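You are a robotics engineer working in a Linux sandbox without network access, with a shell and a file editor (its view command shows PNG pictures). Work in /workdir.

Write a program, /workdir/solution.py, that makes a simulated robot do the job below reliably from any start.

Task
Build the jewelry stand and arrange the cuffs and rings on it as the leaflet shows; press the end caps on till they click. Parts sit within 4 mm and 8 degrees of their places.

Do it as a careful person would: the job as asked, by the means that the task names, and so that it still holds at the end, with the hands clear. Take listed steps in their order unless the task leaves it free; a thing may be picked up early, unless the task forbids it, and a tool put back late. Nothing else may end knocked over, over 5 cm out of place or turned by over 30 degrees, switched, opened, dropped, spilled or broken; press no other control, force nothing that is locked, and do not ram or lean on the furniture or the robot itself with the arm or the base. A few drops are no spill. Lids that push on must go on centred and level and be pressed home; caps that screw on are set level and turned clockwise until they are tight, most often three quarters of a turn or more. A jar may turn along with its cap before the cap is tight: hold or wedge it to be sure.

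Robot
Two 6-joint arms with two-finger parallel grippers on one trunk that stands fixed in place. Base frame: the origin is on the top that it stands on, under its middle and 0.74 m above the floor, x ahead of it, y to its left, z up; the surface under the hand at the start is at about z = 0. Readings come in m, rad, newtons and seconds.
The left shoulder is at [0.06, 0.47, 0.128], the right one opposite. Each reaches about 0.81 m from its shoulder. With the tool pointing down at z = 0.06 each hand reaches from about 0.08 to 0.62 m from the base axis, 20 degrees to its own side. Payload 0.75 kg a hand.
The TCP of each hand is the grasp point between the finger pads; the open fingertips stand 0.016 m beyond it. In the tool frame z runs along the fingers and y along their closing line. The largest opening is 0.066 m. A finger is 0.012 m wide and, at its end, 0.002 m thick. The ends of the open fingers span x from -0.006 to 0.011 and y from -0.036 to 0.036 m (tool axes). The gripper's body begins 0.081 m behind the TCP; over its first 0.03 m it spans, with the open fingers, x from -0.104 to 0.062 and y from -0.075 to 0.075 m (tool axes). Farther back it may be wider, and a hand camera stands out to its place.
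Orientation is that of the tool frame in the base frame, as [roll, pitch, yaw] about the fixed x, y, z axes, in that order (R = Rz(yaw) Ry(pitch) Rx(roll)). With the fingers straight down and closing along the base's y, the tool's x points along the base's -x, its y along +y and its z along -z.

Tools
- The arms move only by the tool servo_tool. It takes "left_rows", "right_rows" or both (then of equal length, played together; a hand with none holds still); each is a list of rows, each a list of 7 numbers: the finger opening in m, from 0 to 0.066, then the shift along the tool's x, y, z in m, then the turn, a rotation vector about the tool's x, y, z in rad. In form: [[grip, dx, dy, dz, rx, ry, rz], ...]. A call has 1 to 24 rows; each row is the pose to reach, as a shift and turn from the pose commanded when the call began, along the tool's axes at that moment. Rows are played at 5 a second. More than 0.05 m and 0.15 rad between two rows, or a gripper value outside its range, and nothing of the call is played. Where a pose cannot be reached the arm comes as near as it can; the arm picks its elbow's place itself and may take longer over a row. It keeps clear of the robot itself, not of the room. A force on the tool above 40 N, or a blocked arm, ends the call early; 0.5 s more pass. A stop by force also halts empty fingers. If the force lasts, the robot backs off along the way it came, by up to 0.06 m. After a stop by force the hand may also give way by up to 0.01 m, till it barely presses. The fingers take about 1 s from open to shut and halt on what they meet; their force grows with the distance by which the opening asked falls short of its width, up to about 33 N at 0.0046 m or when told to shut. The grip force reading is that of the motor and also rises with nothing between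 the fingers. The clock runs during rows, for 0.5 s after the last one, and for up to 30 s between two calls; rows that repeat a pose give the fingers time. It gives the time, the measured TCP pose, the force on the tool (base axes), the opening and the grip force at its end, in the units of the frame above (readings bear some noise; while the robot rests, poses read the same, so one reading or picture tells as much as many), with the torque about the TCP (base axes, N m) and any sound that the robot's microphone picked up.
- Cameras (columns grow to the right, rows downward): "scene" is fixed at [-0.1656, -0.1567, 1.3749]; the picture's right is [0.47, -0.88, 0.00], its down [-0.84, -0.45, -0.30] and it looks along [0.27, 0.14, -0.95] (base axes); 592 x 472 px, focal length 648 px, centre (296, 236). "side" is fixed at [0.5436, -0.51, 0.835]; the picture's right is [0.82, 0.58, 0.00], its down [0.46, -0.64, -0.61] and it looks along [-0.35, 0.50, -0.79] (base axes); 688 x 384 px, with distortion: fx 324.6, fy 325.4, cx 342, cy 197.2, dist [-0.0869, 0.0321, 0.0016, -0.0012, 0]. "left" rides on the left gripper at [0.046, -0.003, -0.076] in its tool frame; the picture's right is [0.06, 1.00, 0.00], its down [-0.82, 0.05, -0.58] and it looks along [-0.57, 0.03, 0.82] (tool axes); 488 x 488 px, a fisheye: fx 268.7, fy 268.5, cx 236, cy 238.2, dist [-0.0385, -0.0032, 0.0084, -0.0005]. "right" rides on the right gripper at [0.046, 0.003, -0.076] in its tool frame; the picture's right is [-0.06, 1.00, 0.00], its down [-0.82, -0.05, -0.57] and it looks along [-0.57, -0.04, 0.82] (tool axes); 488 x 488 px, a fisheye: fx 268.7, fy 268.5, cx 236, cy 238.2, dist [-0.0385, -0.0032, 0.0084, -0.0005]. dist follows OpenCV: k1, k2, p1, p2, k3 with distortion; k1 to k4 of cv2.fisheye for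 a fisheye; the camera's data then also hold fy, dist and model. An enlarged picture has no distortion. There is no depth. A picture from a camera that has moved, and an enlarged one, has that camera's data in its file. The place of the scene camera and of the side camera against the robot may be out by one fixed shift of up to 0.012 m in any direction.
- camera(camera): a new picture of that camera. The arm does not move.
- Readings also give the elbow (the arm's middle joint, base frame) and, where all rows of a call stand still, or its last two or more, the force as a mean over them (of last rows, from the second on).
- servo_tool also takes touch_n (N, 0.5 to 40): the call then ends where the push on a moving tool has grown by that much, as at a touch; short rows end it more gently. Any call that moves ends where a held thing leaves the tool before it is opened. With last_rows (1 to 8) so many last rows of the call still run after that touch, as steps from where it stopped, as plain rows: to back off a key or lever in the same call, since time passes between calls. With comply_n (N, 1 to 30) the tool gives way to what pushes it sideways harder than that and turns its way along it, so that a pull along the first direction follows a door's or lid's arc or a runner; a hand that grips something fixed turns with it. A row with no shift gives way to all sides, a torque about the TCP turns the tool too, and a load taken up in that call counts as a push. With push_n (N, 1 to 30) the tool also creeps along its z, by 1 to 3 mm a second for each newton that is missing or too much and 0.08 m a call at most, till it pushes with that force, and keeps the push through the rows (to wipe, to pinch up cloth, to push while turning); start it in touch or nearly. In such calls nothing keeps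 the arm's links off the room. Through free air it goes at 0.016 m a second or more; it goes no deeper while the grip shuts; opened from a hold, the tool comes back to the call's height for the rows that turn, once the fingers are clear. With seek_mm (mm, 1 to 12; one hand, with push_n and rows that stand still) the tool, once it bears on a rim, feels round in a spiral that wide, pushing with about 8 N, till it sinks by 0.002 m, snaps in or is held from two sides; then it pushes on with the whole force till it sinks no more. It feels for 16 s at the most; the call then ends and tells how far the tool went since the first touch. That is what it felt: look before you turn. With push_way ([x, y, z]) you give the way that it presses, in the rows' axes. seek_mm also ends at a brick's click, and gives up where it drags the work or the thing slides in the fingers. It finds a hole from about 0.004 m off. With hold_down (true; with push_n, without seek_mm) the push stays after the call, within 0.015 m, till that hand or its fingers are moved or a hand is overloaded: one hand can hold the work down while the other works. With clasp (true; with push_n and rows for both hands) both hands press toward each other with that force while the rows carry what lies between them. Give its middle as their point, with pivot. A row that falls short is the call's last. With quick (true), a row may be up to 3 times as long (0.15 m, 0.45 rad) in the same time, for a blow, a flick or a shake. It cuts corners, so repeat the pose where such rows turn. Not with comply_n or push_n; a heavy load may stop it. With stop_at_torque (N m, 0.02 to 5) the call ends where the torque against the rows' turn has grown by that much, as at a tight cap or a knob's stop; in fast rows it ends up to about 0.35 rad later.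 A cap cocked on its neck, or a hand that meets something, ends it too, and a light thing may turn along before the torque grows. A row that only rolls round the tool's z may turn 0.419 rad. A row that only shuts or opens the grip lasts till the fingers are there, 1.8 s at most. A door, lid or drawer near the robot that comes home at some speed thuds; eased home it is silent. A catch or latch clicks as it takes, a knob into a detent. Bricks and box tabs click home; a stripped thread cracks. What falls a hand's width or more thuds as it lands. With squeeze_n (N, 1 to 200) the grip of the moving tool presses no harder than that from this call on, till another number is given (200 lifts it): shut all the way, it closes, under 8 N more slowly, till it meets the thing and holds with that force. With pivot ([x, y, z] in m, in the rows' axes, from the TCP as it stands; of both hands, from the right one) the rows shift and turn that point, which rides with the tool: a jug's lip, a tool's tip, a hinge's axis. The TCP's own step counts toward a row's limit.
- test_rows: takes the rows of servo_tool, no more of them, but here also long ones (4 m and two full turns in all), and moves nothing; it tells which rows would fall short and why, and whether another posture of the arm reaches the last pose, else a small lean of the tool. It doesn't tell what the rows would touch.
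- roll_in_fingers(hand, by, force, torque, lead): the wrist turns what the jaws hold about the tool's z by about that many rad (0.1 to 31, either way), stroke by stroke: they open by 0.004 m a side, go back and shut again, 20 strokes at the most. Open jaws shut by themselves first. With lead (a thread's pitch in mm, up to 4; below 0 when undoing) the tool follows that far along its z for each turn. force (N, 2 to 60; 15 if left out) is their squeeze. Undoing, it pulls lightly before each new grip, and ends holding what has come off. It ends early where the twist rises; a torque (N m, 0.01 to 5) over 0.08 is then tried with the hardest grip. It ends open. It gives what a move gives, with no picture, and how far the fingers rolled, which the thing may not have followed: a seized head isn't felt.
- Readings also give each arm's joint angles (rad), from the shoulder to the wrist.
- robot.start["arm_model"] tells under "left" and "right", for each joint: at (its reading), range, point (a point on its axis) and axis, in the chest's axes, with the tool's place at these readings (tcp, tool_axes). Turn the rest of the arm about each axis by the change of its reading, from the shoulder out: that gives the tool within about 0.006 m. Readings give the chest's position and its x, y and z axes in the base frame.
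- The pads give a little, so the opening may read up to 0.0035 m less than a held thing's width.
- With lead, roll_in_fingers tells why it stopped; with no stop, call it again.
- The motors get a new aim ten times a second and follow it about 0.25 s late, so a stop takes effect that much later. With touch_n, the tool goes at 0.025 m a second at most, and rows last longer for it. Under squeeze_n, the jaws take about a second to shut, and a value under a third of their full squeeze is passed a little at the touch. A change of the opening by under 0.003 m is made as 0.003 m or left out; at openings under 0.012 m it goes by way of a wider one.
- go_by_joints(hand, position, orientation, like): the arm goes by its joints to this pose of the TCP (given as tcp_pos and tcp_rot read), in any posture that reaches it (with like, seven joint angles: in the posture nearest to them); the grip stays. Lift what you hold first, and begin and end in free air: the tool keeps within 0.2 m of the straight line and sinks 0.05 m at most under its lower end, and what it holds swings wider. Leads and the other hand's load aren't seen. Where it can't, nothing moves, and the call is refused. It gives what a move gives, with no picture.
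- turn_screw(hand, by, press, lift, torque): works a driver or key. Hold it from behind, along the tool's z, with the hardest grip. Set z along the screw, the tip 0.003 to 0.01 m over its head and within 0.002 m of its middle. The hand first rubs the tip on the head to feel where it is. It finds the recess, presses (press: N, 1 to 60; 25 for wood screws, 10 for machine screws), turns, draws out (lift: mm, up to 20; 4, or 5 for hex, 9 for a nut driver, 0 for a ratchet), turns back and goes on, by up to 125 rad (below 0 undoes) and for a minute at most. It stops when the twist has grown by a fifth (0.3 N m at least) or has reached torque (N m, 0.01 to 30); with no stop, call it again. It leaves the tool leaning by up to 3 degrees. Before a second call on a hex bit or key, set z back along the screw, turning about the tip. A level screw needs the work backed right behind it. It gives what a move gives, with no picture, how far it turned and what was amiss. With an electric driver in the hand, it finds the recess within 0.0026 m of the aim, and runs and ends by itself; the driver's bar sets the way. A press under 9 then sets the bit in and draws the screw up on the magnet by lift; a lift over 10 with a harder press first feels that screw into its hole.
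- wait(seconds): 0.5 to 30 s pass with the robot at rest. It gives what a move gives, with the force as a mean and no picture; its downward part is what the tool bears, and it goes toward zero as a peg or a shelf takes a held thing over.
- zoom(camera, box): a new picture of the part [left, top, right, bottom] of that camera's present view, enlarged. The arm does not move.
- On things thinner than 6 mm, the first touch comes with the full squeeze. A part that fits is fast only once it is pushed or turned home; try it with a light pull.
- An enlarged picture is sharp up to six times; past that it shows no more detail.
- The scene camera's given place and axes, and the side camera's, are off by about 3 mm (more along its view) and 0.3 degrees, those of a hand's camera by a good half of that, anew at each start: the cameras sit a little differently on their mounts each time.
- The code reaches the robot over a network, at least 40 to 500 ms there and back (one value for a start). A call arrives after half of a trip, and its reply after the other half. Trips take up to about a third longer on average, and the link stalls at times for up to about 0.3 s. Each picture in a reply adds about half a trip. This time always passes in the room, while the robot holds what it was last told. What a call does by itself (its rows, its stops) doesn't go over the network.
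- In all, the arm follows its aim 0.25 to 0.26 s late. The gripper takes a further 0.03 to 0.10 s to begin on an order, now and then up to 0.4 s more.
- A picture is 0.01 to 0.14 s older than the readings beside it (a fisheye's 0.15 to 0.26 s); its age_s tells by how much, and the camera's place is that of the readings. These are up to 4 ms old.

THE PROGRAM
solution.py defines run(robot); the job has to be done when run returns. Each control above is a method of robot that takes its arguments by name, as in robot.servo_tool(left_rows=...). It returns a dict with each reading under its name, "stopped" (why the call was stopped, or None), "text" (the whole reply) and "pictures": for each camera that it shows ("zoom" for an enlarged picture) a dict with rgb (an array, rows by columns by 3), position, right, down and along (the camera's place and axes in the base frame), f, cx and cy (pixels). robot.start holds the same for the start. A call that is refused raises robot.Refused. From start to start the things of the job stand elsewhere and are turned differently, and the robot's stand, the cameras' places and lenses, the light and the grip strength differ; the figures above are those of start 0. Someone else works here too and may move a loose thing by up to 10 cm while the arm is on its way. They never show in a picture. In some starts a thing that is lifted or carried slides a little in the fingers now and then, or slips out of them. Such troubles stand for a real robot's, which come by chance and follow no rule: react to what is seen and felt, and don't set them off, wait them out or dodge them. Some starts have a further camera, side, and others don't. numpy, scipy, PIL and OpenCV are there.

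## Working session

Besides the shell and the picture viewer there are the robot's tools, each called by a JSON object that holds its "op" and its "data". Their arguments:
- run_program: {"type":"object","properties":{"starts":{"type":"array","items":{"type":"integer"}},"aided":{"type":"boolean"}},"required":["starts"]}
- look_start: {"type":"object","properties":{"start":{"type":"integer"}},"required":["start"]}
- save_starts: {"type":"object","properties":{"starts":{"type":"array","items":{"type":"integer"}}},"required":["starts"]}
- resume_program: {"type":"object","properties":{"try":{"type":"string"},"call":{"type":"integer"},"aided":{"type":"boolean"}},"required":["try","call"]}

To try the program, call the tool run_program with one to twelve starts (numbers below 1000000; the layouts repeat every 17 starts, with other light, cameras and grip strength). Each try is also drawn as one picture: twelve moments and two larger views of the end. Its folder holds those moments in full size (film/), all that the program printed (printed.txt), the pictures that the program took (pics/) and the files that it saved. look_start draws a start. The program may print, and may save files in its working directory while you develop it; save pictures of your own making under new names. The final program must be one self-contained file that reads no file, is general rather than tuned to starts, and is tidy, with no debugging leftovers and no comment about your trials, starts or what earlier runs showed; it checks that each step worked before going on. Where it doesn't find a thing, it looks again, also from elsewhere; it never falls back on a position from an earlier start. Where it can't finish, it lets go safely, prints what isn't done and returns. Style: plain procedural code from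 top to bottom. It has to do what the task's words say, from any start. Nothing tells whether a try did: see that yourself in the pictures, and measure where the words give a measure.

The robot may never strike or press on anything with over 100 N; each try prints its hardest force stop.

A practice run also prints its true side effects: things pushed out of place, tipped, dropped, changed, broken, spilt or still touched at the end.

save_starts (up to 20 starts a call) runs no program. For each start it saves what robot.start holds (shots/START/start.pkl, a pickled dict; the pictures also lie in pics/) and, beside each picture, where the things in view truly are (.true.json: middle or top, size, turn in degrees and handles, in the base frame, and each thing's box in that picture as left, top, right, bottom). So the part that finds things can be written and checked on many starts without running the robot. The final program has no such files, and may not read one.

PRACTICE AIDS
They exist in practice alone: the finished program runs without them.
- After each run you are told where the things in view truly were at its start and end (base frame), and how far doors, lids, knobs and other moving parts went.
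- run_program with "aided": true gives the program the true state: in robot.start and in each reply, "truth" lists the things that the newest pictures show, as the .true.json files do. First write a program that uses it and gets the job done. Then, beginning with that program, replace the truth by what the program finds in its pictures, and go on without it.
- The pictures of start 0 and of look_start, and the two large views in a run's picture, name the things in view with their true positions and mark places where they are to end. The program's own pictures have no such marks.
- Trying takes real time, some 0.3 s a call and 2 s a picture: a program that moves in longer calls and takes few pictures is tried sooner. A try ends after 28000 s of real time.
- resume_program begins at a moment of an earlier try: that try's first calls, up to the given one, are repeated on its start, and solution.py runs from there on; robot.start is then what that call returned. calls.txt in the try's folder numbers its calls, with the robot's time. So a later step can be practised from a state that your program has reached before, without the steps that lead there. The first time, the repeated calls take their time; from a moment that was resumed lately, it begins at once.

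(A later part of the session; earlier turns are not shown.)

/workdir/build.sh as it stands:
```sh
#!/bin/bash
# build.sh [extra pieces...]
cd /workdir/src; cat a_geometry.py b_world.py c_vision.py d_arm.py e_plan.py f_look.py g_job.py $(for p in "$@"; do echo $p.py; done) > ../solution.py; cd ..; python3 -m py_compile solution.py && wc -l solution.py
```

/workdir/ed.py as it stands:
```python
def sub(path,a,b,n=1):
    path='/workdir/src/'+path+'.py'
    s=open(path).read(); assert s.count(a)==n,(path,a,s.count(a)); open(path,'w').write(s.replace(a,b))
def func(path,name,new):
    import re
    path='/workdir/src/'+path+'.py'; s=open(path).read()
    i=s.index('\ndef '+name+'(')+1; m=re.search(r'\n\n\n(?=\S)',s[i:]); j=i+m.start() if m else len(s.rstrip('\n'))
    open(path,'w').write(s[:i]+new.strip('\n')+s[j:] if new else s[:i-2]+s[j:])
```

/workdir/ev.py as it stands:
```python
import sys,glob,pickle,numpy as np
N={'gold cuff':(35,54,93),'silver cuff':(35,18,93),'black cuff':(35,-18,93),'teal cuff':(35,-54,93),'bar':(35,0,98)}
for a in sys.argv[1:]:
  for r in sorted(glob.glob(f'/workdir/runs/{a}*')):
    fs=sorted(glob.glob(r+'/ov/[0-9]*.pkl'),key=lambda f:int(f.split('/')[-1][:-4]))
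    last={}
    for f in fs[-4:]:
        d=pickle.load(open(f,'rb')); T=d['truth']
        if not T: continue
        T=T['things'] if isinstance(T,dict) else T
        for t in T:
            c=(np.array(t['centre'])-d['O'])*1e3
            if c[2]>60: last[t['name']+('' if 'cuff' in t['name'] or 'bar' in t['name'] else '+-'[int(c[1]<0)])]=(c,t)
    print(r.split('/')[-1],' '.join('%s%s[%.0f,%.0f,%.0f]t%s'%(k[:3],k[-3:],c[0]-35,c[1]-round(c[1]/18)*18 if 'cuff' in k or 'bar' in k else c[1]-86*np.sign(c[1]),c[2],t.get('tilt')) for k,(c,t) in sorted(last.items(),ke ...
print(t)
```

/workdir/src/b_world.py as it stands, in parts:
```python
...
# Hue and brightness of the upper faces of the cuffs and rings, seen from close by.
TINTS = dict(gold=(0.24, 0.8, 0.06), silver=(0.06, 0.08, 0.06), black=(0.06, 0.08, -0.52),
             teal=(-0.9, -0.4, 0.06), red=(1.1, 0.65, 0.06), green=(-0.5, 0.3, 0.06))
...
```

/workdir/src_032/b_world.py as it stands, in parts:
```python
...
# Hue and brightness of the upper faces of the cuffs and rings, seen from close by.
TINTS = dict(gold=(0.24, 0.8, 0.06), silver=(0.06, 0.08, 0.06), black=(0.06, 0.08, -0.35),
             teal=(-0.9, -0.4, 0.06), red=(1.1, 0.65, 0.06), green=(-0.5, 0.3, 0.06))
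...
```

```bash
cd /workdir; python3 st.py 036; python3 ev.py 036 | cut -c1-260; grep -a " tint \(black\|silver\) cuff" runs/03[0-6]*/log.txt | awk '$NF>-0.3 && $NF<0.03 {print $NF,$3,$4,$5,$6,$7,substr($1,6,13)}' | sort -n
```

```text
036_start1098 uprR@65:-0 uprL@95:-1 barL@128: 
   SETBACK 132 the velvet bar isn't where it was
   s151 barL@151:0 LOST@155 LOST@158 capR@193:-0 press@234:1,PT13 capL@261:1 press@297:0,PT17 cufR*@324:-1 cufL@357:6 cufR@408:2 STR-@450: cufR@482:5 cufR@529:2 conR@578:-0 conR@616:-1 rinR@648:5 rinR@683:5 rinR@722:4 rinR@755:4 disR@784:-0 
   inspect silver cuff False 0.62/0.48/8 0.62/0.54/7 0.72/0.62/6 0.74/0.68/6 0.56/0.53/8 0.66/0.60/6 0.68/0.65/6 0.65/0.61/6 [ 2.1 -1. 0.3] err[ 0.4 -0. -0.2] tilt 10/7
   STR-@855: 1713 END calls 924 cpu 119 real 1962
036_start1100 uprL@67:2 uprL@104:-0 barL@141:-0 capL@186:-2 press@233:0,PT16 capL@261:0 press@299:1,PT14 cufR*@323:1 cufL@355:6 cufR@405:5 cufR@453:3 cufR@497:4 conR@545:2 conR@579:11,-1 rinR@619:4 rinR@658:7 rinR@693:5 rinR@727:5 disL@762:-0 
   inspect silver cuff False 0.62/0.51/8 0.64/0.58/7 0.69/0.56/5 0.73/0.64/6 0.60/0.55/8 0.65/0.59/6 0.73/0.71/6 0.67/0.58/6 [1.4 0.4 0.5] err[-0.3 -0.6 -0.1] tilt 10/4
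   STR-@840: 
   inspect teal cuff False 0.68/0.64/7 0.68/0.62/6 0.70/0.69/6 0.69/0.61/6 0.68/0.62/6 0.83/0.72/5 0.77/0.70/3 0.74/0.59/5 [ 1.6 -0.9 0.4] err[-1. -0.9 -0.2] tilt 8/4
   STR-@908: 1533 END calls 979 cpu 102 real 1817
036_start1101 uprL@62:10,-2 uprL@110:11,-1 barL@159:1 capL@202:1 press@239:1,PT20 capL@269:1 press@299:1,PT20 cufL@328:4 cufL@367:5 cufR@408:4 cufR@455:4 conR@503:0 conR@538:-1 rinR@567:6 LOST@571 LOST@574 rinR@602:4 rinR@640:7 rinR@676:3 disL@720:-0 1351 END calls 788 cpu 92 real 1682
036_start1102 uprR@67:0 uprL@114:11,-0 barL@158:-0 capL@200: 
   SETBACK 208 as the gold cap lies, there is no room for the fingers
   s230 capL@230:1 press@267:0,PT17 capL@295:0 press@335:1,PT21 cufR@362:4 cufR@403:6 cufR@444:4 cufR@491:6 conR@537:-0 conR@575:-0 rinL@617:4 rinR@658:4 rinR@698:2 rinR@733:4 LOST@739 disL@772:11,-0 1579 END calls 852 cpu 115 real 1892
036_start1103 uprL@61:-0 uprL@99:-1 barL@129:-0 LOST@132 LOST@139 capR@172:1 press@209:2,PT16 capL@234:1 press@267:1,PT16 cufR*@296:1 cufL@331:4 cufL@372: 
   SETBACK 376 the silver cuff isn't where it was
   s390 cufR*@390:3 cufL@418:5 cufL@463:5 cufR@506:5 conR@556:0 conR@601:11,11,-1 rinR@654:2 rinR@699:4 rinR@742:5 LOST@749 rinR@788:7 disL@826:0 1467 END calls 905 cpu 108 real 1793
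036_start1104 s13 uprL@65:-0 uprL*@104:0 uprL@140:1 barL@183:0 capR@226:0 press@265:0,PT16 capL@294:-0 press@344:1,PT20 cufR@378:5 cufR@428:5 cufR@477:3 cufR@523:4 conR@571:-1 conR@613:11,-1 rinR@658:3 rinR@695:5 rinR@735:4 rinR@774:6 disR@811:11,3 1409 END calls 898 cpu 89 real 1720
036_start1105 s13 uprL@64:-0 uprL@98:-1 barL@132:0 capL@170: 
   REPLY 187 stopped in row 9 (left hand): the held thing left the tool; the commanded pose is now the measured one ['stopped in row 9 (left hand): the h
   
   SETBACK 187 the left arm was stopped: stopped in row 9 (left hand): the held thing left the tool; the commanded pose is now the me
   s204 capL@204:9,0 press@242:0,PT16 capL@273:-0 press@313:1,PT21 cufR*@344:1 cufL@382:5 cufL@434:4 cufR@472:6 cufR@523:6 conR@566:12,0 conR@606:-1 rinR@640:3 rinR@677:5 rinR@711:5 LOST@718 rinR@756:3 disL@799:-0 1355 END calls 869 cpu 88 real 1619
036_start1106 uprL@67:0 uprL@106:0 barL@145:0 LOST@149 LOST@152 capL@185:-0 press@223:1,PT15 capL@256:0 press@292:0,PT21 cufR@323:3 cufR@375:5 cufR@414:4 cufR@457:4 conR@513:12,12,13,0 conR@581:3 rinR@611:4 rinR@662:5 LOST@666 LOST@669 rinR@695:5 rinR@734:6 LOST@738 LOST@741 disR@774:-0 1704 END calls 848 cpu 91 real 1942
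036_start1107 s13 uprR@68:10,-2 uprL*@115:0 LOST@120 LOST@125 uprL@154:0 barL@188:-0 capL@232:0 press@274:1,PT19 capL@305:1 press@342:1,PT25 cufR@375:4 cufL@419:2 cufR@457:4 cufR@506: 
   REPLY 524 stopped in row 10 (right hand): the held thing left the tool; the commanded pose is now the measured one ['heard: thud', 'stopped in row 10 
   
   SETBACK 524 the right arm was stopped: stopped in row 10 (right hand): the held thing left the tool; the commanded pose is now the
   s541 cufR@541:4 conR@585:-0 conR@621:11,11,8,11,12,-1 rinR@699:5 LOST@703 LOST@707 rinR@740:5 rinR@776:3 LOST@779 LOST@782 rinR@807:5 disL@844:-0 1482 END calls 915 cpu 96 real 1770
036_start1108 uprL@67:0 uprL*@102:3 LOST@106 LOST@110 uprL@130:1 barL@168:19,-0 capR@219: 
   REPLY 236 stopped in row 17 (right hand): the held thing left the tool; the commanded pose is now the measured one ['stopped in row 17 (right hand): t
   
   SETBACK 236 the right arm was stopped: stopped in row 17 (right hand): the held thing left the tool; the commanded pose is now the
   s257 capL@261:2 press@297:1,PT12 
   SETBACK 326 no way to take the gold cap
   s346 
   SETBACK 350 no way to take the gold cap
   s370 none:goldcap capL@378: 
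   SETBACK 382 the gold cap isn't where it was
   s402 none:goldcap 
   SETBACK 462 no way to take the gold cap
   s482 none:goldcap capL@555: 
   SETBACK 572 the left hand has met something
   s592 
   SETBACK 596 no way to take the gold cap
   s616 none:goldcap capL@677: 
   SETBACK 683 the gold cap isn't where it was
   s703 none:goldcap 
   SETBACK 777 the gold cap isn't where it was
   s797 none:goldcap 
   SETBACK 871 the gold cap isn't where it was
   s891 none:goldcap 
   SETBACK 961 no gold cap is in sight
   s978 none:goldcap capL@1051:9,9,9,9,9,9,9,10,9,9,9,9,10,9,-0 
   SETBACK 1199 the gold cap doesn't go in
   
   SETBACK 1219 the gold cap lies the other way round
   s1239 capL*@1239:0 capL@1276:-0 press@1312:0,PT12 cufL@1339:6 cufR*@1386:2 cufL@1418:5 cufR@1467:4 cufR@1518:4 conR@1560:0 conR@1594:0 rinR@1634:7 LOST@1637 LOST@1641 rinR@1669: 
   REPLY 1682 stopped in row 5 (right hand): the held thing left the tool; the commanded pose is now the measured one ['stopped in row 5 (right hand): th
   
   SETBACK 1682 the right arm was stopped: stopped in row 5 (right hand): the held thing left the tool; the commanded pose is now the
   s1702 rinR@1702:3 LOST@1711 rinR@1743:2 rinR@1780:5 disL@1811:0 3795 END calls 1885 cpu 633 real 3713
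036_start1109 none:goldcap uprL@75:-1 uprL@103:-2 barL@134:-2 capR@180:0 press@222:1,PT19 capL@247:1 press@289:1,PT23 cufR@317:5 cufL@367:6 cufR@410:4 cufR@450:4 conR@491:12,-0 conR@530:-1 rinR@564:2 rinR@600:5 rinR@632:4 LOST@636 LOST@639 rinR@669:4 disL@703:-0 1511 END calls 776 cpu 111 real 1768
036_start1110 uprL@65:0 uprL*@110:-1 uprL@142:12,-0 barL@185:-0 capR@229:1 press@271:1,PT21 capL@305:1 LOST@310 LOST@313 press@338:1,PT17 cufL@372:5 cufR@421:9 LOST@430 cufR@471:5 cufR@516:49,4 conR@575:12,13,12,13,13,12,13,0 conR@682:-0 rinR@720:2 rinR@753:3 LOST@756 LOST@759 rinR@794:2 LOST@802 rinR@839:7 disL@880:-0 1489 END calls 958 cpu 82 real 1781
036_start1098 braap+[-0,0,123]t0 walht+[-0,0,71]t0 braap-[-0,0,123]t0 walht-[-0,0,71]t0 goluff[1,0,93]t2 blauff[1,-0,93]t3 teauff[1,0,93]t1 siluff[1,-1,93]t0 velbar[1,1,98]t45
036_start1100 braap+[-0,0,123]t0 walht+[-0,0,71]t0 braap-[-0,1,123]t0 walht-[-0,1,71]t0 goluff[1,1,93]t4 blauff[1,-0,93]t4 teauff[1,-1,93]t4 siluff[-0,1,93]t4 velbar[1,0,98]t15
036_start1101 braap+[-0,0,123]t0 walht+[-0,0,71]t0 braap-[-1,0,123]t0 walht-[-1,0,71]t0 goluff[-0,-1,93]t3 blauff[1,0,93]t3 teauff[1,-1,93]t3 siluff[-0,1,93]t3 velbar[-1,-1,98]t15
036_start1102 braap+[1,-1,123]t0 walht+[1,-1,71]t0 braap-[-0,0,123]t0 walht-[-0,0,71]t0 goluff[-0,0,93]t3 blauff[-1,-0,93]t3 teauff[-1,-1,93]t3 siluff[-1,-1,93]t3 velbar[1,-1,98]t14
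036_start1103 braap+[-0,0,123]t0 walht+[-0,0,71]t0 braap-[-0,0,123]t0 walht-[-0,0,71]t0 goluff[2,1,93]t3 blauff[1,1,93]t3 teauff[1,0,93]t3 siluff[2,0,93]t3 velbar[-0,-1,98]t76
036_start1104 braap+[-0,0,123]t0 walht+[-0,0,71]t0 braap-[-0,0,123]t0 walht-[-0,0,71]t0 goluff[-1,1,93]t4 blauff[-1,1,93]t4 teauff[-0,1,93]t4 siluff[-2,-1,93]t4 velbar[-0,-1,98]t15
036_start1105 braap+[-0,-1,123]t0 walht+[-0,-1,71]t0 braap-[-0,0,123]t0 walht-[-0,0,71]t0 goluff[-2,0,93]t3 blauff[-2,0,93]t3 teauff[-1,-1,93]t3 siluff[-1,1,93]t3 velbar[-0,-1,98]t15
036_start1106 braap+[-0,0,123]t0 walht+[-0,0,71]t0 braap-[-0,0,123]t0 walht-[-0,0,71]t0 goluff[1,0,93]t1 blauff[1,-0,93]t1 teauff[1,-1,93]t1 siluff[1,0,93]t3 velbar[1,0,98]t45
036_start1107 braap+[-0,0,123]t0 walht+[-0,0,71]t0 braap-[-0,0,123]t0 walht-[-0,0,71]t0 goluff[2,1,93]t3 blauff[2,-1,93]t3 teauff[1,0,93]t3 siluff[1,-1,93]t3 velbar[-0,-1,98]t15
036_start1108 braap+[1,-1,123]t0 walht+[1,-1,71]t0 braap-[-0,0,123]t0 walht-[-0,0,71]t0 goluff[2,0,93]t3 blauff[1,-1,93]t3 teauff[1,-1,93]t3 siluff[1,0,93]t3 velbar[-0,-1,98]t15
036_start1109 braap+[-0,-1,123]t0 walht+[-0,-1,71]t0 braap-[-0,0,123]t0 walht-[-0,0,71]t0 goluff[1,1,93]t3 blauff[1,-1,93]t3 teauff[1,0,93]t3 siluff[2,0,93]t3 velbar[-0,0,98]t15
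036_start1110 braap+[-0,0,123]t0 walht+[-0,0,71]t0 braap-[-0,0,123]t0 walht-[-0,0,71]t0 goluff[-2,1,93]t3 blauff[-1,1,93]t3 teauff[-1,0,93]t3 siluff[-2,-2,93]t3 velbar[-0,0,98]t15
{'name': 'brass end cap', 'centre': [0.41, 0.146, 0.123], 'size': [0.022, 0.042, 0.014], 'yaw': -90.0, 'tilt': 0, 'foot_top_z': [0.116, 0.13]}
-0.28 black cuff 0.05 -0.06 -0.28 032_start1084
-0.28 black cuff 0.07 -0.02 -0.28 032_start1078
-0.27 black cuff 0.07 0.08 -0.27 031_start1069
-0.27 black cuff 0.08 0.02 -0.27 034_start1095
-0.26 black cuff 0.02 -0.05 -0.26 031_start1074
-0.26 black cuff 0.07 0.05 -0.26 036_start1100
-0.25 black cuff 0.06 -0.01 -0.25 036_start1106
-0.25 black cuff 0.06 0.00 -0.25 031_start1072
-0.25 black cuff 0.07 0.01 -0.25 032_start1083
-0.25 black cuff 0.07 0.02 -0.25 034_start1089
-0.24 black cuff 0.03 -0.05 -0.24 036_start1101
-0.24 black cuff 0.03 -0.06 -0.24 031_start1067
-0.23 black cuff -0.01 -0.06 -0.23 032_start1082
-0.23 black cuff 0.09 0.04 -0.23 031_start1066
-0.22 black cuff 0.02 -0.05 -0.22 034_start1099
-0.22 black cuff 0.05 -0.01 -0.22 034_start1091
-0.22 black cuff 0.07 0.02 -0.22 036_start1107
-0.21 black cuff 0.04 -0.02 -0.21 036_start1108
-0.18 black cuff 0.08 0.11 -0.18 032_start1086
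-0.18 silver cuff 0.14 0.15 -0.18 034_start1097
-0.14 silver cuff 0.06 0.03 -0.14 032_start1078
-0.10 silver cuff 0.09 0.05 -0.10 034_start1095
-0.06 silver cuff 0.16 0.14 -0.06 036_start1103
-0.05 silver cuff 0.12 0.21 -0.05 031_start1069
-0.04 silver cuff 0.09 0.14 -0.04 036_start1103
-0.01 silver cuff 0.05 0.03 -0.01 034_start1087
-0.01 silver cuff 0.05 0.05 -0.01 036_start1104
-0.00 silver cuff 0.09 0.11 -0.00 036_start1108
0.00 silver cuff 0.06 0.06 0.00 031_start1074
0.01 silver cuff 0.05 0.01 0.01 031_start1070
0.01 silver cuff 0.05 0.06 0.01 036_start1101
0.02 silver cuff 0.08 0.19 0.02 032_start1080
0.02 silver cuff 0.11 0.16 0.02 036_start1100
```

```bash
cd /workdir; cat > e3.py <<'E'
from ed import *
sub('b_world','black=(0.06, 0.08, -0.52)','black=(0.06, 0.08, -0.35)')
E
python3 e3.py; grep -ac "tint .* None" runs/03[0-6]*/log.txt | grep -v ":0"; grep -a -v "glide\|travel\|  look" runs/036_start1108/log.txt | awk '/PLAN 219/,/PLAN 1339/' | cut -c1-230 | head -150
```

```text
408 PLAN 219 gold cap right cost 3.1 direct w22 tilts 20 20 0.7s
428   flip 225 gold cap top 0.38 False
428   sight 225 gold cap 0.68/0.64 0.47/0.36 0.75/0.73 0.76/0.73 0.44/0.40 moved [0.4 0.2 0.9 1.1 1.  0.1] [-165.4    7.2   16.9][ 1. -0. 47.] err[0.6 0.2 0.9] tilt 1/0
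434   flip 229 gold cap top 0.35 False
434   sight 229 gold cap 0.79/0.77 0.51/0.38 0.79/0.79 0.79/0.78 0.43/0.40 moved [ 0.3 -0.1 -0.   0.   0.1 -0. ] [-165.1    7.1   16.9][ 1. -0. 47.] err[0.9 0.1 0.9] tilt 1/0
442     grip 0.0 -> 21.0 33.2
450    REPLY 236 stopped in row 17 (right hand): the held thing left the tool; the commanded pose is now the measured one ['stopped in row 17 (right hand): the held thing left the tool; the commanded pose is now the measured one']
450 SETBACK 236 the right arm was stopped: stopped in row 17 (right hand): the held thing left the tool; the commanded pose is now the measured one
453     grip 49.5 -> 49.5 0.1
457     grip 20.0 -> 20.1 0.0
469 search 257 0s
469    found gold cap [-98.1 -21.2  19.7][-173.   89.   53.] m0.51 err[-0.1  0.8 -0.3] tilt 91/90
485   sight 261 gold cap 0.73/0.66 moved [-0.7 -1.1 -0.   0.1 -0.1  1. ] [-98.8 -22.2  19.6][-174.   89.   53.] err[-0.8 -0.2 -0.4] tilt 91/90
485   flip 261 gold cap side 0.92 False
485 PLAN 261 gold cap left cost 3.9 direct w42 tilts 31 30 0.4s
502   flip 267 gold cap top 0.53 False
502   sight 267 gold cap 0.84/0.81 0.85/0.79 0.49/0.43 moved [-0.3 -2.  -0.7  0.5 -0.1  0.4] [-140.3  261.4   15.3][ 0. -1. 81.] err[-0.3 -1.6 -0.7] tilt 1/0
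506   sight 270 gold cap 0.76/0.76 moved [ 0.1  0.5  0.1  0.1 -0.1  0. ] [-140.2  261.9   15.3][-0. -2. 81.] err[-0.2 -1.1 -0.7] tilt 2/0
512     grip 0.0 -> 41.1 32.5
526   inhand 278 0.90 0.90 0.84 0.85 0.58 0.91 slid [ 0.9 -0.   1.   0.  -0.9 -0. ] err[-0.6  0.3  1.6] tilt 1/2
526   aim 0.77 goal [-0.4 -0.   0. ] err[-0.6  0.3  1.6] tilt 1/2
532   aim 0.67 goal [-0.4 -0.1  0. ] err[-0.4  0.2  1.5] tilt 0/3
547   lower 293 2.0 of 9 [ 34.7 -87.7 126.1][  0.  -1. -90.] err[-0.3  0.3  2.1] tilt 1/2
549     grip 51.1 -> 51.0 0.0
552   sight 297 gold cap 0.90/0.82 moved [ 0.1  1.1  0.3  0.2 -0.   0.6] [ 34.7 -86.5 124.3][  0.  -0. -90.] err[-0.3 -0.5  0.3] tilt 1/0
552 PUT gold cap seated [ 34.7 -86.5 124.3][  0.  -0. -90.]
552 PRESS 297
583   lower 312 1.2 of 0
589    REPLY 317 None ['heard: snap']
591   pressed True right 21 [ 35.  -84.6 132.3] 5:[ 0.  -0.2  0.1] 9:[-0.4 -0.9 -0.2] 12:[-0.6 -0.7 -1.5] 5:[-0.6 -1.1 -1.4]
597   after press [ 34.5 -86.5 123.6][  0.   1. -90.] err[-0.5 -0.5  0.6] tilt 1/0
603   sight 326 gold cap 0.76/0.74 moved [ 0.   0.   0.   0.1 -0.1  0.1] [-98.8 -22.2  19.6][-175.   89.   53.] err[-0.8 -0.2 -0.4] tilt 91/90
603   flip 326 gold cap side 0.91 False
603 SETBACK 326 no way to take the gold cap
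608     grip 60.0 -> 60.0 0.0
612     grip 75.0 -> 66.0 0.1
622 search 346 3s
622    found gold cap [-98.1 -21.2  19.7][-172.   89.   54.] m0.36 err[-0.1  0.8 -0.3] tilt 91/90
641   sight 350 gold cap 0.77/0.75 moved [-0.6 -0.9 -0.   0.1 -0.1  1.5] [-98.7 -22.1  19.6][-174.   89.   54.] err[-0.7 -0.1 -0.4] tilt 91/90
641   flip 350 gold cap side 0.91 False
641 SETBACK 350 no way to take the gold cap
646     grip 69.0 -> 66.0 0.0
649     grip 75.0 -> 66.0 0.1
660 search 370 2s
660    found gold cap None m0.36 
676 search 373 5s
676    found gold cap None m0.36 
687 search 376 2s
687    found gold cap [-94.2 -14.6  27. ][-28. -13.  71.] m0.35 err[3.8 7.4 7. ] tilt 31/90
697 PLAN 378 gold cap left cost 2.1 direct w22 tilts 23 10 0.5s
707 SETBACK 382 the gold cap isn't where it was
707   sight 382 gold cap 0.18/0.16 0.15/0.12 0.13/0.12 0.15/0.14 0.15/0.14 0.19/0.16 0.10/0.10 0.13/0.11 0.30/0.26 0.27/0.24 moved [0. 0. 0. 0. 0. 0.] None 
712     grip 39.9 -> 39.9 0.1
718     grip 75.0 -> 66.0 0.1
725 search 402 2s
725    found gold cap None m0.35 
741 search 405 4s
741    found gold cap None m0.35 
752 search 408 2s
752    found gold cap None m0.35 
760 search 411 3s
760    found gold cap None m0.35 
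770 search 414 2s
770    found gold cap None m0.35 
781 search 418 4s
781    found gold cap None m0.35 
793 search 421 7s
793    found gold cap None m0.35 
811 search 425 5s
811    found gold cap None m0.35 
824 search 428 5s
824    found gold cap None m0.35 
835 search 431 5s
835    found gold cap None m0.35 
849 search 435 2s
849    found gold cap None m0.35 
860 search 439 4s
860    found gold cap None m0.35 
879 search 444 4s
879    found gold cap None m0.35 
889 search 458 2s
889    found gold cap [-98.1 -21.2  19.7][-169.   89.   58.] m0.26 err[-0.1  0.8 -0.3] tilt 91/90
907   sight 462 gold cap 0.76/0.75 moved [-0.6 -1.2 -0.   0.1 -0.1  0.6] [-98.8 -22.3  19.7][-170.   89.   57.] err[-0.8 -0.3 -0.3] tilt 91/90
907   flip 462 gold cap side 0.95 False
907 SETBACK 462 no way to take the gold cap
912     grip 75.0 -> 66.0 0.0
915     grip 75.0 -> 66.0 0.1
925 search 482 2s
925    found gold cap None m0.26 
941 search 485 5s
941    found gold cap None m0.26 
952 search 488 2s
952    found gold cap None m0.26 
960 search 491 4s
960    found gold cap None m0.26 
971 search 494 3s
971    found gold cap None m0.26 
982 search 498 5s
982    found gold cap None m0.26 
995 search 501 7s
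995    found gold cap None m0.26 
1014 search 505 6s
1014    found gold cap None m0.26 
1028 search 508 7s
1028    found gold cap None m0.26 
1040 search 511 6s
1040    found gold cap None m0.26 
1055 search 515 3s
1055    found gold cap None m0.26 
1066 search 519 6s
1066    found gold cap None m0.26 
1087 search 524 4s
1087    found gold cap None m0.26 
1097 search 538 2s
1097    found gold cap None m0.26 
1097 search 551 3s
1097    found gold cap [-98.1 -21.2  19.7][-175.   89.   51.] m0.18 err[-0.1  0.8 -0.3] tilt 91/90
1126   sight 555 gold cap 0.71/0.70 moved [-0.7 -1.1 -0.   0.1 -0.1  0.1] [-98.8 -22.3  19.6][-176.   89.   51.] err[-0.8 -0.3 -0.4] tilt 91/90
1126   flip 555 gold cap side 0.99 False
1126 PLAN 555 gold cap left cost 12.9 direct w42 tilts 51 40 0.4s
1144   sight 561 gold cap 0.81/0.78 moved [ 0.8  0.9  0.2 -0.  -0.1  0.5] [-98.  -21.4  19.9][179.  89.  46.] err[-0.   0.6 -0.1] tilt 91/90
1154   sight 568 gold cap 0.81/0.70 0.81/0.71 0.17/0.06 moved [-0.2  0.1 -0.   0.1 -0.  -0.3] [-98.2 -21.3  19.8][-179.   89.   47.] err[-0.2  0.7 -0.2] tilt 91/90
1161 SETBACK 572 the left hand has met something
1166     grip 60.3 -> 59.7 0.1
1172     grip 75.0 -> 66.0 0.1
1180 search 592 0s
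1196   sight 596 gold cap 0.74/0.69 moved [-0.5 -1.2 -0.   0.1 -0.1  0.5] [-98.7 -22.5  19.8][-179.   89.   49.] err[-0.7 -0.5 -0.2] tilt 91/90
1196   flip 596 gold cap side 0.95 False
1196 SETBACK 596 no way to take the gold cap
1201     grip 69.0 -> 66.0 0.0
1205     grip 75.0 -> 66.0 0.0
1215 search 616 2s
1215    found gold cap None m0.18 
1231 search 619 4s
1231    found gold cap None m0.18 
1242 search 622 3s
1242    found gold cap None m0.18 
1251 search 625 5s
1251    found gold cap None m0.18 
1263 search 628 3s
1263    found gold cap None m0.18 
1275 search 632 6s
1275    found gold cap None m0.18 
1288 search 635 8s
1288    found gold cap None m0.18 
1309 search 639 6s
1309    found gold cap None m0.18 
1325 search 643 7s
1325    found gold cap None m0.18 
1338 search 646 6s
```

```bash
cd /workdir; grep -a -v "glide\|travel\|  look\|search\|found gold cap None" runs/036_start1108/log.txt | awk '/SETBACK 596/,/PLAN 1339/' | cut -c1-230 | head -120; ls runs/036_start1108/ov | head -100 | tr '\n' ' '
```

```text
1196 SETBACK 596 no way to take the gold cap
1201     grip 69.0 -> 66.0 0.0
1205     grip 75.0 -> 66.0 0.0
1397    found gold cap [-105.8  -13.9   19.7][174.  90.  41.] m0.22 err[-7.8  8.1 -0.3] tilt 90/90
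1416   sight 677 gold cap 0.51/0.23 0.54/0.22 0.51/0.23 moved [-0.6 -0.3 -0.   0.  -0.1  0.5] [-106.4  -14.2   19.7][174.  89.  41.] err[-8.4  7.8 -0.3] tilt 91/90
1416   flip 677 gold cap side 0.31 False
1416 PLAN 677 gold cap left cost 4.0 direct w42 tilts 41 50 0.3s
1434 SETBACK 683 the gold cap isn't where it was
1434   sight 683 gold cap 0.41/0.09 0.67/0.13 0.50/0.17 moved [0. 0. 0. 0. 0. 0.] None 
1438     grip 60.0 -> 60.0 0.1
1444     grip 75.0 -> 66.0 0.2
1633    found gold cap [-110.5  -15.8   29.6][ 90.   0. -44.] m0.18 err[-12.5   6.2   9.6] tilt 90/90
1661 SETBACK 777 the gold cap isn't where it was
1661   sight 777 gold cap 0.15/0.10 0.30/0.20 0.28/0.19 moved [0. 0. 0. 0. 0. 0.] None 
1665     grip 75.0 -> 66.0 0.0
1668     grip 75.0 -> 66.0 0.0
1856    found gold cap [-96.6 -29.2  29.7][ 90.   0. -43.] m0.15 err[ 1.4 -7.2  9.7] tilt 90/90
1885 SETBACK 871 the gold cap isn't where it was
1885   sight 871 gold cap 0.23/0.16 0.34/0.28 0.33/0.30 moved [0. 0. 0. 0. 0. 0.] None 
1889     grip 75.0 -> 66.0 0.0
1893     grip 75.0 -> 66.0 0.1
2082 SETBACK 961 no gold cap is in sight
2105     grip 75.0 -> 66.0 0.1
2109     grip 75.0 -> 66.0 0.1
2284    found gold cap [-98.1 -21.2  19.7][178.  89.  44.] m0.18 err[-0.1  0.8 -0.3] tilt 91/90
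2312   sight 1051 gold cap 0.72/0.72 moved [-0.5 -0.5  0.   0.1 -0.   0. ] [-98.5 -21.7  19.7][180.  89.  46.] err[-0.5  0.3 -0.3] tilt 91/90
2312   flip 1051 gold cap side 0.93 False
2312 PLAN 1051 gold cap left cost 15.1 direct w42 tilts 51 40 0.7s
2331   sight 1057 gold cap 0.83/0.71 moved [ 0.6  0.5  0.1  0.  -0.1  0.6] [-97.9 -21.2  19.8][173.  89.  41.] err[ 0.1  0.8 -0.2] tilt 91/90
2336   sight 1061 gold cap 0.54/0.35 0.57/0.39 0.23/0.09 0.63/0.50 0.56/0.40 moved [-0.5 -0.   0.1  0.  -0.   0.3] [-98.4 -21.2  19.9][174.  89.  41.] err[-0.4  0.8 -0.1] tilt 91/90
2344     grip 0.0 -> 41.1 32.6
2356   inhand 1071 0.85 0.68 0.86 0.85 0.89 0.93 slid [-0.5 -0.  -0.6 -0.  -1.1  0. ] err[-0.2  0.3  0.2] tilt 1/179
2356   aim 0.75 goal [-0.  0.  0.] err[-0.2  0.3  0.2] tilt 1/179
2362   aim 0.79 goal [-0.  0.  0.] err[-0.4  0.9  0.4] tilt 0/179
2368   lower 1079 9.2 of 9 [ 35.8  84.7 133.3][  0.  -1. -90.] err[-0.2  0.7 -0.7] tilt 1/178
2383   lower 1089 9.2 of 9 [ 35.1  84.9 133.3][  0.  -0. -90.] err[0.1 0.9 0.3] tilt 0/178
2391   lower 1095 9.1 of 9 [ 35.3  85.3 133.2][ -0.  -1. -90.] err[-0.7  0.3  0.2] tilt 1/178
2395   inhand 1098 0.86 0.68 0.90 0.91 0.91 0.89 slid [0. 0. 0. 0. 0. 0.] err[-0.5  0.4  0.5] tilt 0/178
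2395   aim 0.74 goal [-0.  0. -0.] err[-0.5  0.4  0.5] tilt 0/178
2401   aim 0.69 goal [-0.  0. -0.] err[-0.4  0.6 -0.3] tilt 0/178
2407   lower 1106 9.3 of 9 [ 35.3  86.3 133.3][  0.  -0. -90.] err[-0.7  0.3  0.3] tilt 1/178
2419   lower 1114 9.4 of 9 [ 34.   84.2 133.5][  0.  -1. -90.] err[-0.   0.2  0.5] tilt 1/178
2432   lower 1123 9.3 of 9 [ 36.3  86.4 133.3][  0.  -0. -90.] err[-0.7  0.4  0.3] tilt 1/178
2435   inhand 1126 0.82 0.67 0.85 0.86 0.87 0.87 slid [-0.   0.  -0.1 -0.  -0.4  0. ] err[-0.6  0.4  0.6] tilt 0/178
2435   aim 0.69 goal [-0.  0.  0.] err[-0.6  0.4  0.6] tilt 0/178
2440   aim 0.73 goal [-0.  0.  0.] err[-0.4  0.9  0.5] tilt 0/178
2450   lower 1136 9.2 of 9 [ 32.5  85.4 133.3][ -0.  -1. -90.] err[-0.5  1.4  0.3] tilt 1/178
2461   lower 1143 9.5 of 9 [ 37.   84.  133.7][  0.  -1. -90.] err[-1.   1.  -0.3] tilt 1/178
2474   lower 1152 9.2 of 9 [ 34.1  86.6 133.3][  0.  -1. -90.] err[-0.9  0.6  0.3] tilt 1/177
2478   inhand 1155 0.87 0.67 0.87 0.88 0.90 0.89 slid [-0.   0.   0.1 -0.   0.2  0. ] err[-0.6  1.1  0.1] tilt 0/178
2478   aim 0.76 goal [-0.  0.  0.] err[-0.6  1.1  0.1] tilt 0/178
2482   aim 0.69 goal [-0.  0.  0.] err[-0.8  0.5  0.3] tilt 0/178
2494   lower 1166 9.3 of 9 [ 35.4  82.5 133.5][  0.  -1. -90.] err[-0.6  0.5 -0.5] tilt 1/178
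2504   lower 1173 9.3 of 9 [ 37.3  85.6 133.5][  0.  -1. -90.] err[-0.7  0.6  0.5] tilt 1/178
2512   lower 1178 9.2 of 9 [ 32.7  85.3 133.4][  0.  -1. -90.] err[-0.3  0.3  0.4] tilt 1/178
2515   inhand 1181 0.87 0.68 0.86 0.86 0.77 0.89 slid [ 0.  0. -0. -0. -0.  0.] err[-0.5  0.9 -0.3] tilt 0/178
2515   aim 0.66 goal [-0.  0. -0.] err[-0.5  0.9 -0.3] tilt 0/178
2519   aim 0.68 goal [-0.  0. -0.] err[-0.3  0.6 -0. ] tilt 0/178
2527   lower 1189 9.8 of 9 [ 36.4  82.4 134. ][  0.  -1. -90.] err[-0.6  0.4 -0. ] tilt 1/177
2540   lower 1198 9.3 of 9 [ 36.   87.4 133.5][  0.  -1. -90.] err[-1.   0.4  0.5] tilt 1/178
2542 SETBACK 1199 the gold cap doesn't go in
2564   inhand 1206 0.88 0.61 0.80 0.75 0.76 0.95 slid [-0.8  0.   1.2  0.  -0.5 -0. ] err[-0.   1.9 -0.3] tilt 1/179
2564   aim  goal [-0.  0. -0.] err[-0.   1.9 -0.3] tilt 1/179
2572   aim  goal [-0.  0. -0.] err[ 0.4  2.  -1.1] tilt 0/178
2577   lower 1215 -0.0 of 0 [-244.1   10.2    7.1][ -0.  -0. -45.] err[-0.1  1.2 -0.9] tilt 1/178
2578     grip 51.1 -> 51.3 0.1
2582   flip 1219 gold cap top 1.47 True
2582 SETBACK 1219 the gold cap lies the other way round
2582   sight 1219 gold cap 0.88/0.86 0.89/0.86 0.75/0.73 moved [  -0.7    0.8    0.7  127.  -127.5    0.7] [-244.9   11.     7.7][180.  -0. -45.] err[-0.9  2.   0.7] tilt 180/180
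2586     grip 60.3 -> 60.3 0.0
2592     grip 75.0 -> 66.0 0.0
2603    found gold cuff [-147.7  -71.6   28.1][-0.  0. 48.] m0.56 err[ 0.3  0.4 -0.9] tilt 0/0
2603 PLAN 1239 gold cap left cost 12.8 VIA [-133.4    2.1   19.7][-0. 90.  0.] w42 tilts 40 50 1.9s
2626   flip 1243 gold cap top 0.65 False
2626   sight 1243 gold cap 0.78/0.75 0.79/0.74 0.92/0.90 moved [ 0.7 -1.9 -0.3  0.4  0.4 -0. ] [-244.2    9.     7.4][180.   0. -45.] err[-0.2  0.   0.4] tilt 179/180
2630   flip 1246 gold cap top 0.73 False
2630   sight 1246 gold cap 0.73/0.66 0.73/0.66 0.90/0.88 moved [ 0.2  0.  -0.8  0.2  0.1  0.3] [-244.     9.1    6.6][180.   1. -45.] err[-0.   0.1 -0.4] tilt 179/180
2644     grip 0.0 -> 41.1 33.2
2660   inhand 1260 0.70 0.72 0.75 0.72 0.43 0.73 slid [ 0.8  0.  -1.5 -0.   0.2  0. ] err[ 0.1  0.6 -0.2] tilt 91/92
2660   aim  goal [0. 0. 0.] err[ 0.1  0.6 -0.2] tilt 91/92
2666   aim  goal [0. 0. 0.] err[ 0.  -0.3 -0.5] tilt 90/91
2673   lower 1269 0.3 of 0 [-133.3    1.3   20. ][-22.  89. -22.] err[-0.3 -0.7  0. ] tilt 89/90
2674     grip 51.1 -> 51.0 0.0
2678   sight 1273 gold cap 0.74/0.63 moved [-0.1  0.6  0.7  0.1  0.5 -0.4] [-133.4    2.    20.4][-61.  90. -61.] err[-0.4 -0.   0.4] tilt 90/90
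2678 PUT gold cap aside [-133.4    2.    20.4][-61.  90. -61.]
2685   sight 1276 gold cap 0.69/0.60 moved [ 0.5  0.2 -0.1  0.  -0.1  1.2] [-132.9    2.1   20.3][-34.  90. -34.] err[0.1 0.1 0.3] tilt 90/90
2685   flip 1276 gold cap side 0.84 False
2685 PLAN 1276 gold cap left cost 5.3 direct w42 tilts 40 50 0.2s
2697   sight 1280 gold cap 0.81/0.81 moved [-0.6 -0.6 -0.7 -0.   0.6 -1.1] [-133.5    1.6   19.6][-161.   90. -162.] err[-0.5 -0.4 -0.4] tilt 90/90
2701   sight 1283 gold cap 0.89/0.87 moved [-0.9 -0.2 -0.5 -0.   0.3  0.1] [-134.4    1.4   19.1][-168.   89. -168.] err[-1.4 -0.6 -0.9] tilt 91/90
2711     grip 0.0 -> 41.1 33.6
2728   inhand 1295 0.78 0.79 0.75 0.79 0.81 0.82 slid [-0.3  0.   0.4  0.  -2.2 -0. ] err[-0.   0.4 -0.2] tilt 2/2
2728   aim 0.76 goal [ 0.3 -0.4  0. ] err[-0.   0.4 -0.2] tilt 2/2
2733   aim 0.84 goal [ 0.3 -0.4  0. ] err[ 0.2  0.7 -0.4] tilt 0/0
2748   lower 1308 -0.2 of 9 [ 35.8  84.7 124. ][  0.  -1. -90.] err[-0.2  0.7 -0. ] tilt 1/1
2749     grip 51.1 -> 51.0 0.1
2753   flip 1312 gold cap seated 0.50 False
2753   sight 1312 gold cap 0.82/0.78 0.84/0.81 0.49/0.43 moved [ 0.3  0.5 -0.1  0.2  0.  -0.2] [ 36.1  85.1 123.9][  0.  -1. -90.] err[ 0.1  0.1 -0.1] tilt 1/0
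2753 PUT gold cap seated [ 36.1  85.1 123.9][  0.  -1. -90.]
2753 PRESS 1312
2777   lower 1326 0.5 of 0
2784    REPLY 1331 None ['heard: snap']
2785   pressed True left 11 [ 36.7  82.6 131.7] 5:[-0.1 -0.1 -0. ] 11:[-0.3  0.3 -0.2] 12:[-0.6  1.5 -1.3] 4:[-1.   1.4 -1.2]
2794   after press [ 34.9  85.4 124. ][  0.   1. -90.] err[-1.1  0.4  1. ] tilt 1/0
2794 PLAN 1339 gold cuff left cost 0.9 direct w56 tilts 10 10 0.2s
016.jpg 019.jpg 022.jpg 025.jpg 028.jpg 028.pkl 032.jpg 032.pkl 036.jpg 036.pkl 039.jpg 039.pkl 044.jpg 047.jpg 050.jpg 054.jpg 054.pkl 058.jpg 058.pkl 062.jpg 062.pkl 066.jpg 066.pkl 070.jpg 070.pkl 073.jpg 073.pkl 083.jpg 083.pkl 087.jpg 087.pkl 1001.jpg 1001.pkl 1004.jpg 1004.pkl 1007.jpg 1007.pkl 1011.jpg 1011.pkl 1015.jpg 1015.pkl 102.jpg 102.pkl 1020.jpg 1020.pkl 1034.jpg 1047.jpg 1051.jpg 1051.pkl 1057.jpg 1057.pkl 106.jpg 106.pkl 1061.jpg 1061.pkl 1071.jpg 1071.pkl 1075.jpg 1075.pkl 1098.jpg 1098.pkl 110.jpg 110.pkl 1102.jpg 1102.pkl 1126.jpg 1126.pkl 1129.jpg 1129.pkl 1155.jpg 1155.pkl 1158.jpg 1158.pkl 118.jpg 118.pkl 1181.jpg 1181.pkl 1184.jpg 1184.pkl 1206.jpg 1206.pkl 121.jpg 121.pkl 1212.jpg 1212.pkl 1219.jpg 1219.pkl 1239.jpg 1243.jpg 1243.pkl 1246.jpg 1246.pkl 1260.jpg 1260.pkl 1265.jpg 1265.pkl 1273.jpg 1273.pkl 1276.jpg 1276.pkl 
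```

View /workdir/runs/036_start1108/ov/326.jpg

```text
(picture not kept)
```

```bash
cd /workdir; for f in runs/0[23]*/log.txt; do grep -a -A14 "SETBACK.*left the tool" $f 2>/dev/null | grep -a "found" | sed "s|^|$(echo $f | cut -c6-18) |" | cut -c1-140; done | head -70; grep -a -c "no way to take" runs/03*/log.txt | grep -v ":0"; ls *.py | tr '\n' ' '
```

```text
021_start1029 230    found walnut upright [ 27.8 265.3  63.8][ -0.   0. 176.] m0.50 err[ 0.8  0.3 -0.2] tilt 0/0
023_start1024 283    found velvet bar [-44.4 285.   25.3][ -0.   0. 132.] m0.33 err[-0.4  0.   0.3] tilt 0/8
024_start1033 471    found gold cap [-213.8  127.4    7. ][-0.  1. 97.] m0.60 err[-0.8 -0.6 -4. ] tilt 1/12
024_start1033 1079    found silver ring [  63.5 -380.6   13.6][-0. -0. -0.] m0.35 err[ 2.5 -4.6 -0.4] tilt 0/0
029_start1037 388    found gold cap [-111.3  281.2   16. ][ -0.  -1. 140.] m0.54 err[-0.3  0.2 -0. ] tilt 1/180
029_start1038 331    found velvet bar None m0.31 
029_start1038 351    found velvet bar None m0.31 
029_start1038 357    found velvet bar None m0.31 
029_start1045 968    found teal cuff [-159.5 -315.9   17. ][-125.   90.  -28.] m0.58 err[ 0.  -0.9 -0. ] tilt 90/90
030_start1054 1037    found teal cuff [-193.7 -248.3   23.2][-12.  -0. 108.] m0.66 err[ 0.5  0.4 -0.9] tilt 12/13
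030_start1055 316    found velvet bar [ 20.9 345.4  25.1][ -0.   1. 160.] m0.50 err[-0.1  0.4  0.1] tilt 1/19
030_start1055 1229    found pink dish [-217.8 -167.3   13.1][ 0. -1.  0.] m0.52 err[ 0.2 -0.3  0.1] tilt 1/0
030_start1057 282    found walnut upright [-236.2  -57.1   12.9][ 6. 86.  7.] m0.48 err[-0.2 -0.1 -0.1] tilt 86/85
030_start1063 282    found velvet bar [-15.1 245.6  25.3][-16.  -0.  90.] m0.52 err[-0.1 -0.4  0.3] tilt 16/13
030_start1063 648    found gold cuff [ -77.8 -136.7   37. ][179.   0.  61.] m0.56 err[-0.7  0.2 -0. ] tilt 179/180
030_start1064 414    found gold cap [-244.2   51.6    7. ][ 0.  0. 31.] m0.51 err[-0.2 -0.4  0. ] tilt 0/180
030_start1064 1039    found teal cuff [-230.5  -99.3   28. ][-180.    0.  104.] m0.63 err[0.5 3.7 0. ] tilt 180/175
031_start1054 362    found velvet bar [-15.  245.5  25.3][-52.   1.  89.] m0.47 err[-0.   0.5  0.3] tilt 52/10
031_start1062 547    found gold cuff [ -35.2 -430.3    8. ][-121.   89.  -60.] m0.50 err[-0.3 -0.8 -0. ] tilt 90/90
031_start1067 1308    found pink dish [-206.5    5.5   17.9][ -0. -13.   2.] m0.66 err[ 0.5 -0.5 -0.1] tilt 13/14
031_start1070 172    found walnut upright [-86.7 326.   63.8][ -0.  -0. 161.] m0.55 err[ 0.3 -0.  -0.2] tilt 0/0
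031_start1070 870    found walnut cone [  25.7 -232.3   22.8][-157.   67.   20.] m0.59 err[-0.3 -0.3 -0.2] tilt 111/112
031_start1073 670    found gold cuff [ -65.7 -195.7   28.1][ -0.  -0. 166.] m0.53 err[ 0.4 -0.7 -0.9] tilt 0/0
031_start1073 803    found silver cuff [-222.5   32.2   19.1][ 0. -0. 30.] m0.43 err[ 0.5  0.1 -0.9] tilt 0/0
031_start1073 954    found black cuff [  72.9 -299.6   16.9][123.  89. -49.] m0.46 err[-0.1 -0.1 -0.1] tilt 90/90
031_start1073 1117    found teal cuff [-172.3 -252.3   28.2][ 0. -0. -1.] m0.52 err[ 0.6 -0.3 -0.8] tilt 0/0
032_start1079 600    found gold cuff [ 128.9 -243.2   28.1][ 0.  0. 33.] m0.53 err[-0.1 -0.2 -0.9] tilt 0/0
032_start1081 340    found velvet bar [-276.2  213.3   15.9][ 0. -0. 61.] m0.55 err[-0.2  0.3 -0.1] tilt 0/40
032_start1081 382    found velvet bar [-285.8  218.1   15.9][ 0. -0. 61.] m0.56 err[ 0.2  0.1 -0.1] tilt 0/3
032_start1081 786    found silver cuff [ -92.8 -257.1   28.1][ -0.   0. 172.] m0.43 err[ 0.1 -0.1 -0.9] tilt 0/0
034_start1087 326    found walnut upright [-130.2   39.8   16.6][167.  88. 167.] m0.68 err[-0.2 -0.2 -0.4] tilt 92/90
034_start1087 326    found silver ring [ -28.5 -394.4   10.8][175.  90. -94.] m0.27 err[-1.5  1.6  0.8] tilt 90/36
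034_start1087 383    found walnut upright [-127.6   39.8   26.7][ 3. 80.  3.] m0.58 err[ 0.4 -0.2 -0.3] tilt 80/79
034_start1087 437    found walnut upright [-109.8   49.    28.9][-2. 78.  2.] m0.62 err[ 0.2 -0.  -0.1] tilt 78/77
034_start1087 573    found velvet bar [-16.3 360.7  24.9][-0. -0. 92.] m0.52 err[-0.3 -0.3 -0.1] tilt 1/10
034_start1094 1144    found silver ring [-40.8 -78.9  33.5][0. 0. 0.] m0.47 err[ 0.2  0.1 -0.5] tilt 0/0
034_start1099 268    found walnut upright [-14.1 426.2  12.6][129.  84. -85.] m0.61 err[-0.1  0.2 -0.4] tilt 94/94
036_start1105 328    found gold cap [-144.4  282.7   16. ][ 0. -0.  9.] m0.58 err[-0.4 -0.3 -0. ] tilt 0/0
036_start1107 891    found teal cuff [  25.2 -186.1   17. ][ 93.  89. -46.] m0.60 err[ 0.2 -0.7 -0. ] tilt 90/90
036_start1108 469    found gold cap [-98.1 -21.2  19.7][-173.   89.   53.] m0.51 err[-0.1  0.8 -0.3] tilt 91/90
036_start1108 3437    found silver ring [-184.5 -199.    13.5][-0. -1.  0.] m0.55 err[ 0.5  0.  -0.5] tilt 1/0
runs/030_start1060/log.txt:1
runs/032_start1077/log.txt:1
runs/036_start1108/log.txt:4
al.py ba.py cal0.py cal1.py cc.py cc2.py cc3.py cc4.py cm.py col.py cropcap.py cs.py ct.py dev.py e3.py ed.py ev.py f1.py f2.py fg.py fl.py fl2.py g1.py g2.py geo0.py hop.py i1.py i2.py i3.py i4.py i5.py ih.py ih2.py kin0.py lag.py lf.py lk.py mc.py mont.py ob.py ob2.py pv.py r1.py r10.py r11.py r2.py r3.py r4.py r5.py r6.py r7.py r8.py r9.py rect.py sh.py solution.py st.py sv.py t5.py t6.py tp.py tq.py tr.py ts.py vt.py wb.py wb2.py wb3.py 
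```

```bash
cd /workdir; cat mc.py | head -50; ls runs/036_start1108/ov | grep state | tr '\n' ' '; cat res.sh
```

```text
import tp,io,contextlib
from tp import *
G=tp.__dict__; S={}
def drive(arm,path,learn=True):
    if not ((path > LOWEST - 0.03) & (path < HIGHEST + 0.03)).all(): raise Setback("a pose is out of reach")
    arm['q']=arm['command']=path[-1]; S['rows']+=len(path)
def set_grip(arm,o): arm['grip']=arm['opening']=S['w'] if o==0 else min(o,WIDE_OPEN)
_take,_let_go,_travel=take,let_go,travel
def take(m):
    S['w']=m['width']; S['log'].append('%s%s%s:%.0f'%(m['part']['kind'][:2],m['arm']['hand'][0].upper(),'' if m['target']['seat'] else '*' if m['part']['name']==S['seat']['name'] else '!',m['cost'])); _take(m)
def travel(arm,q):
    if not arm['held']: arm['opening']=arm['grip']
    _travel(arm,q)
def let_go(arm):
    p=arm['held']; _let_go(arm); p['true']=p['pose']
def survey(cell):
    for a in cell['arms']: park(a)
    for p in cell['parts']:
        if p['pose'] is None: p['pose']=p['true']
    cell['surveyed']=True
_work=work_on
def work_on(cell,seat): S['seat']=seat; _work(cell,seat)
G.update(drive=drive,set_grip=set_grip,take=take,travel=travel,let_go=let_go,survey=survey,work_on=work_on,note=(lambda f:lambda arm,r:f(arm,r) if r else None)(note),
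  look=lambda arm,but=None:dict(tool=true_tool(arm),located=True),sight=lambda arm,part:None,sight_in_hand=lambda *a:None,follow=lambda *a:None,is_reversed=lambda *a:False,
  lower=lambda arm,T,entry:(glide(arm,T),0)[1],push_till_click=lambda arm:arm.update(clicked=True),measure=lambda v,p,*a:dict(found=True,pose=p['pose'],gain=1),hunt=lambda *a:None)
L=[pickle.load(open(f'v/found{s}.pkl','rb')) for s in range(17)]
def layout(cell,O,rng,gap):
    placed=[]
    for i,p in enumerate(cell['parts']):
        for k in range(500):
            o,P=L[rng.integers(17)]; same=[j for j,n in enumerate(PARTS) if n.split()[1]==p['kind']]; T=P[rng.choice(same)] if p['kind']!='cone' else P[i]
            if T is None: continue
            if p['kind']=='cone': T=p['pockets'][i-7].copy(); break
            T=pose(T[:3,3]+(o-O)*(rng.random()<0.5)+np.r_[rng.normal(0,0.03,2),0],rot(2,rng.uniform(0,7))@T[:3,:3])
            R=min((R for R,_,_ in p['lies']),key=lambda R:-abs(R[2]@T[2,:3])) if p['kind']!='bar' else np.eye(3)
            T=set_down(p['shape'],pose(T[:3,3],rot(2,rng.uniform(0,7))@R),ground_height(T[:3,3])); pts=apply(T,np.r_[p['shape']['skin'],p['shape']['points']]); b=T[:3,3]+O
            if np.ptp(ground_height(pts,0))>0 or ground_height(T[:3,3])>0.01 or pts[:,0].max()>0.11 or b[0]<0.08 or abs(b[1])>0.44 or np.hypot(b[0]-0.06,abs(b[1])-0.47)<0.16: continue
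            obs=cell['fixed'][2:]+[h for q in placed for h in hull(q)]
            if min(distance(o,pts).min() for o in obs)>gap: break
        else: return False
        p['pose']=p['true']=T; placed.append(p)
    return True
if __name__=='__main__':
  for s in range(int(sys.argv[1]),int(sys.argv[2])):
    rng=np.random.default_rng(s); t0=time.time(); S.update(rows=0,log=[])
    O=L[s][0] if s<17 else np.array([rng.choice([.375,.325]),rng.choice([.06,.01,-.04]),0]); cell=fake(O)
    class R: Refused=KeyError; wait=staticmethod(lambda seconds:None)
    cell['robot']=R; cell['surveyed']=True
    for a in cell['arms']: a.update(robot=R,mount=pose((0.046,0,-0.076)),force=0)
    if s<17:
state0067.pkl state0102.pkl state0130.pkl state0168.pkl state0219.pkl state0241.pkl state0297.pkl state0323.pkl state0331.pkl state0355.pkl state0387.pkl state0467.pkl state0577.pkl state0601.pkl state0688.pkl state0782.pkl state0876.pkl state0965.pkl state1224.pkl state1273.pkl state1312.pkl state1339.pkl state1386.pkl state1418.pkl state1467.pkl state1518.pkl state1560.pkl state1594.pkl state1634.pkl state1669.pkl state1687.pkl state1743.pkl state1780.pkl state1811.pkl state1851.pkl #!/bin/bash
# res.sh run call [stop-seat] : build solution.py to go on from a dumped state
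./build.sh z_debug $4; echo "_STATE='$(base64 -w0 runs/$1/ov/state$(printf %04d $2).pkl)'; _STOP=${3:-0}" >> solution.py
```

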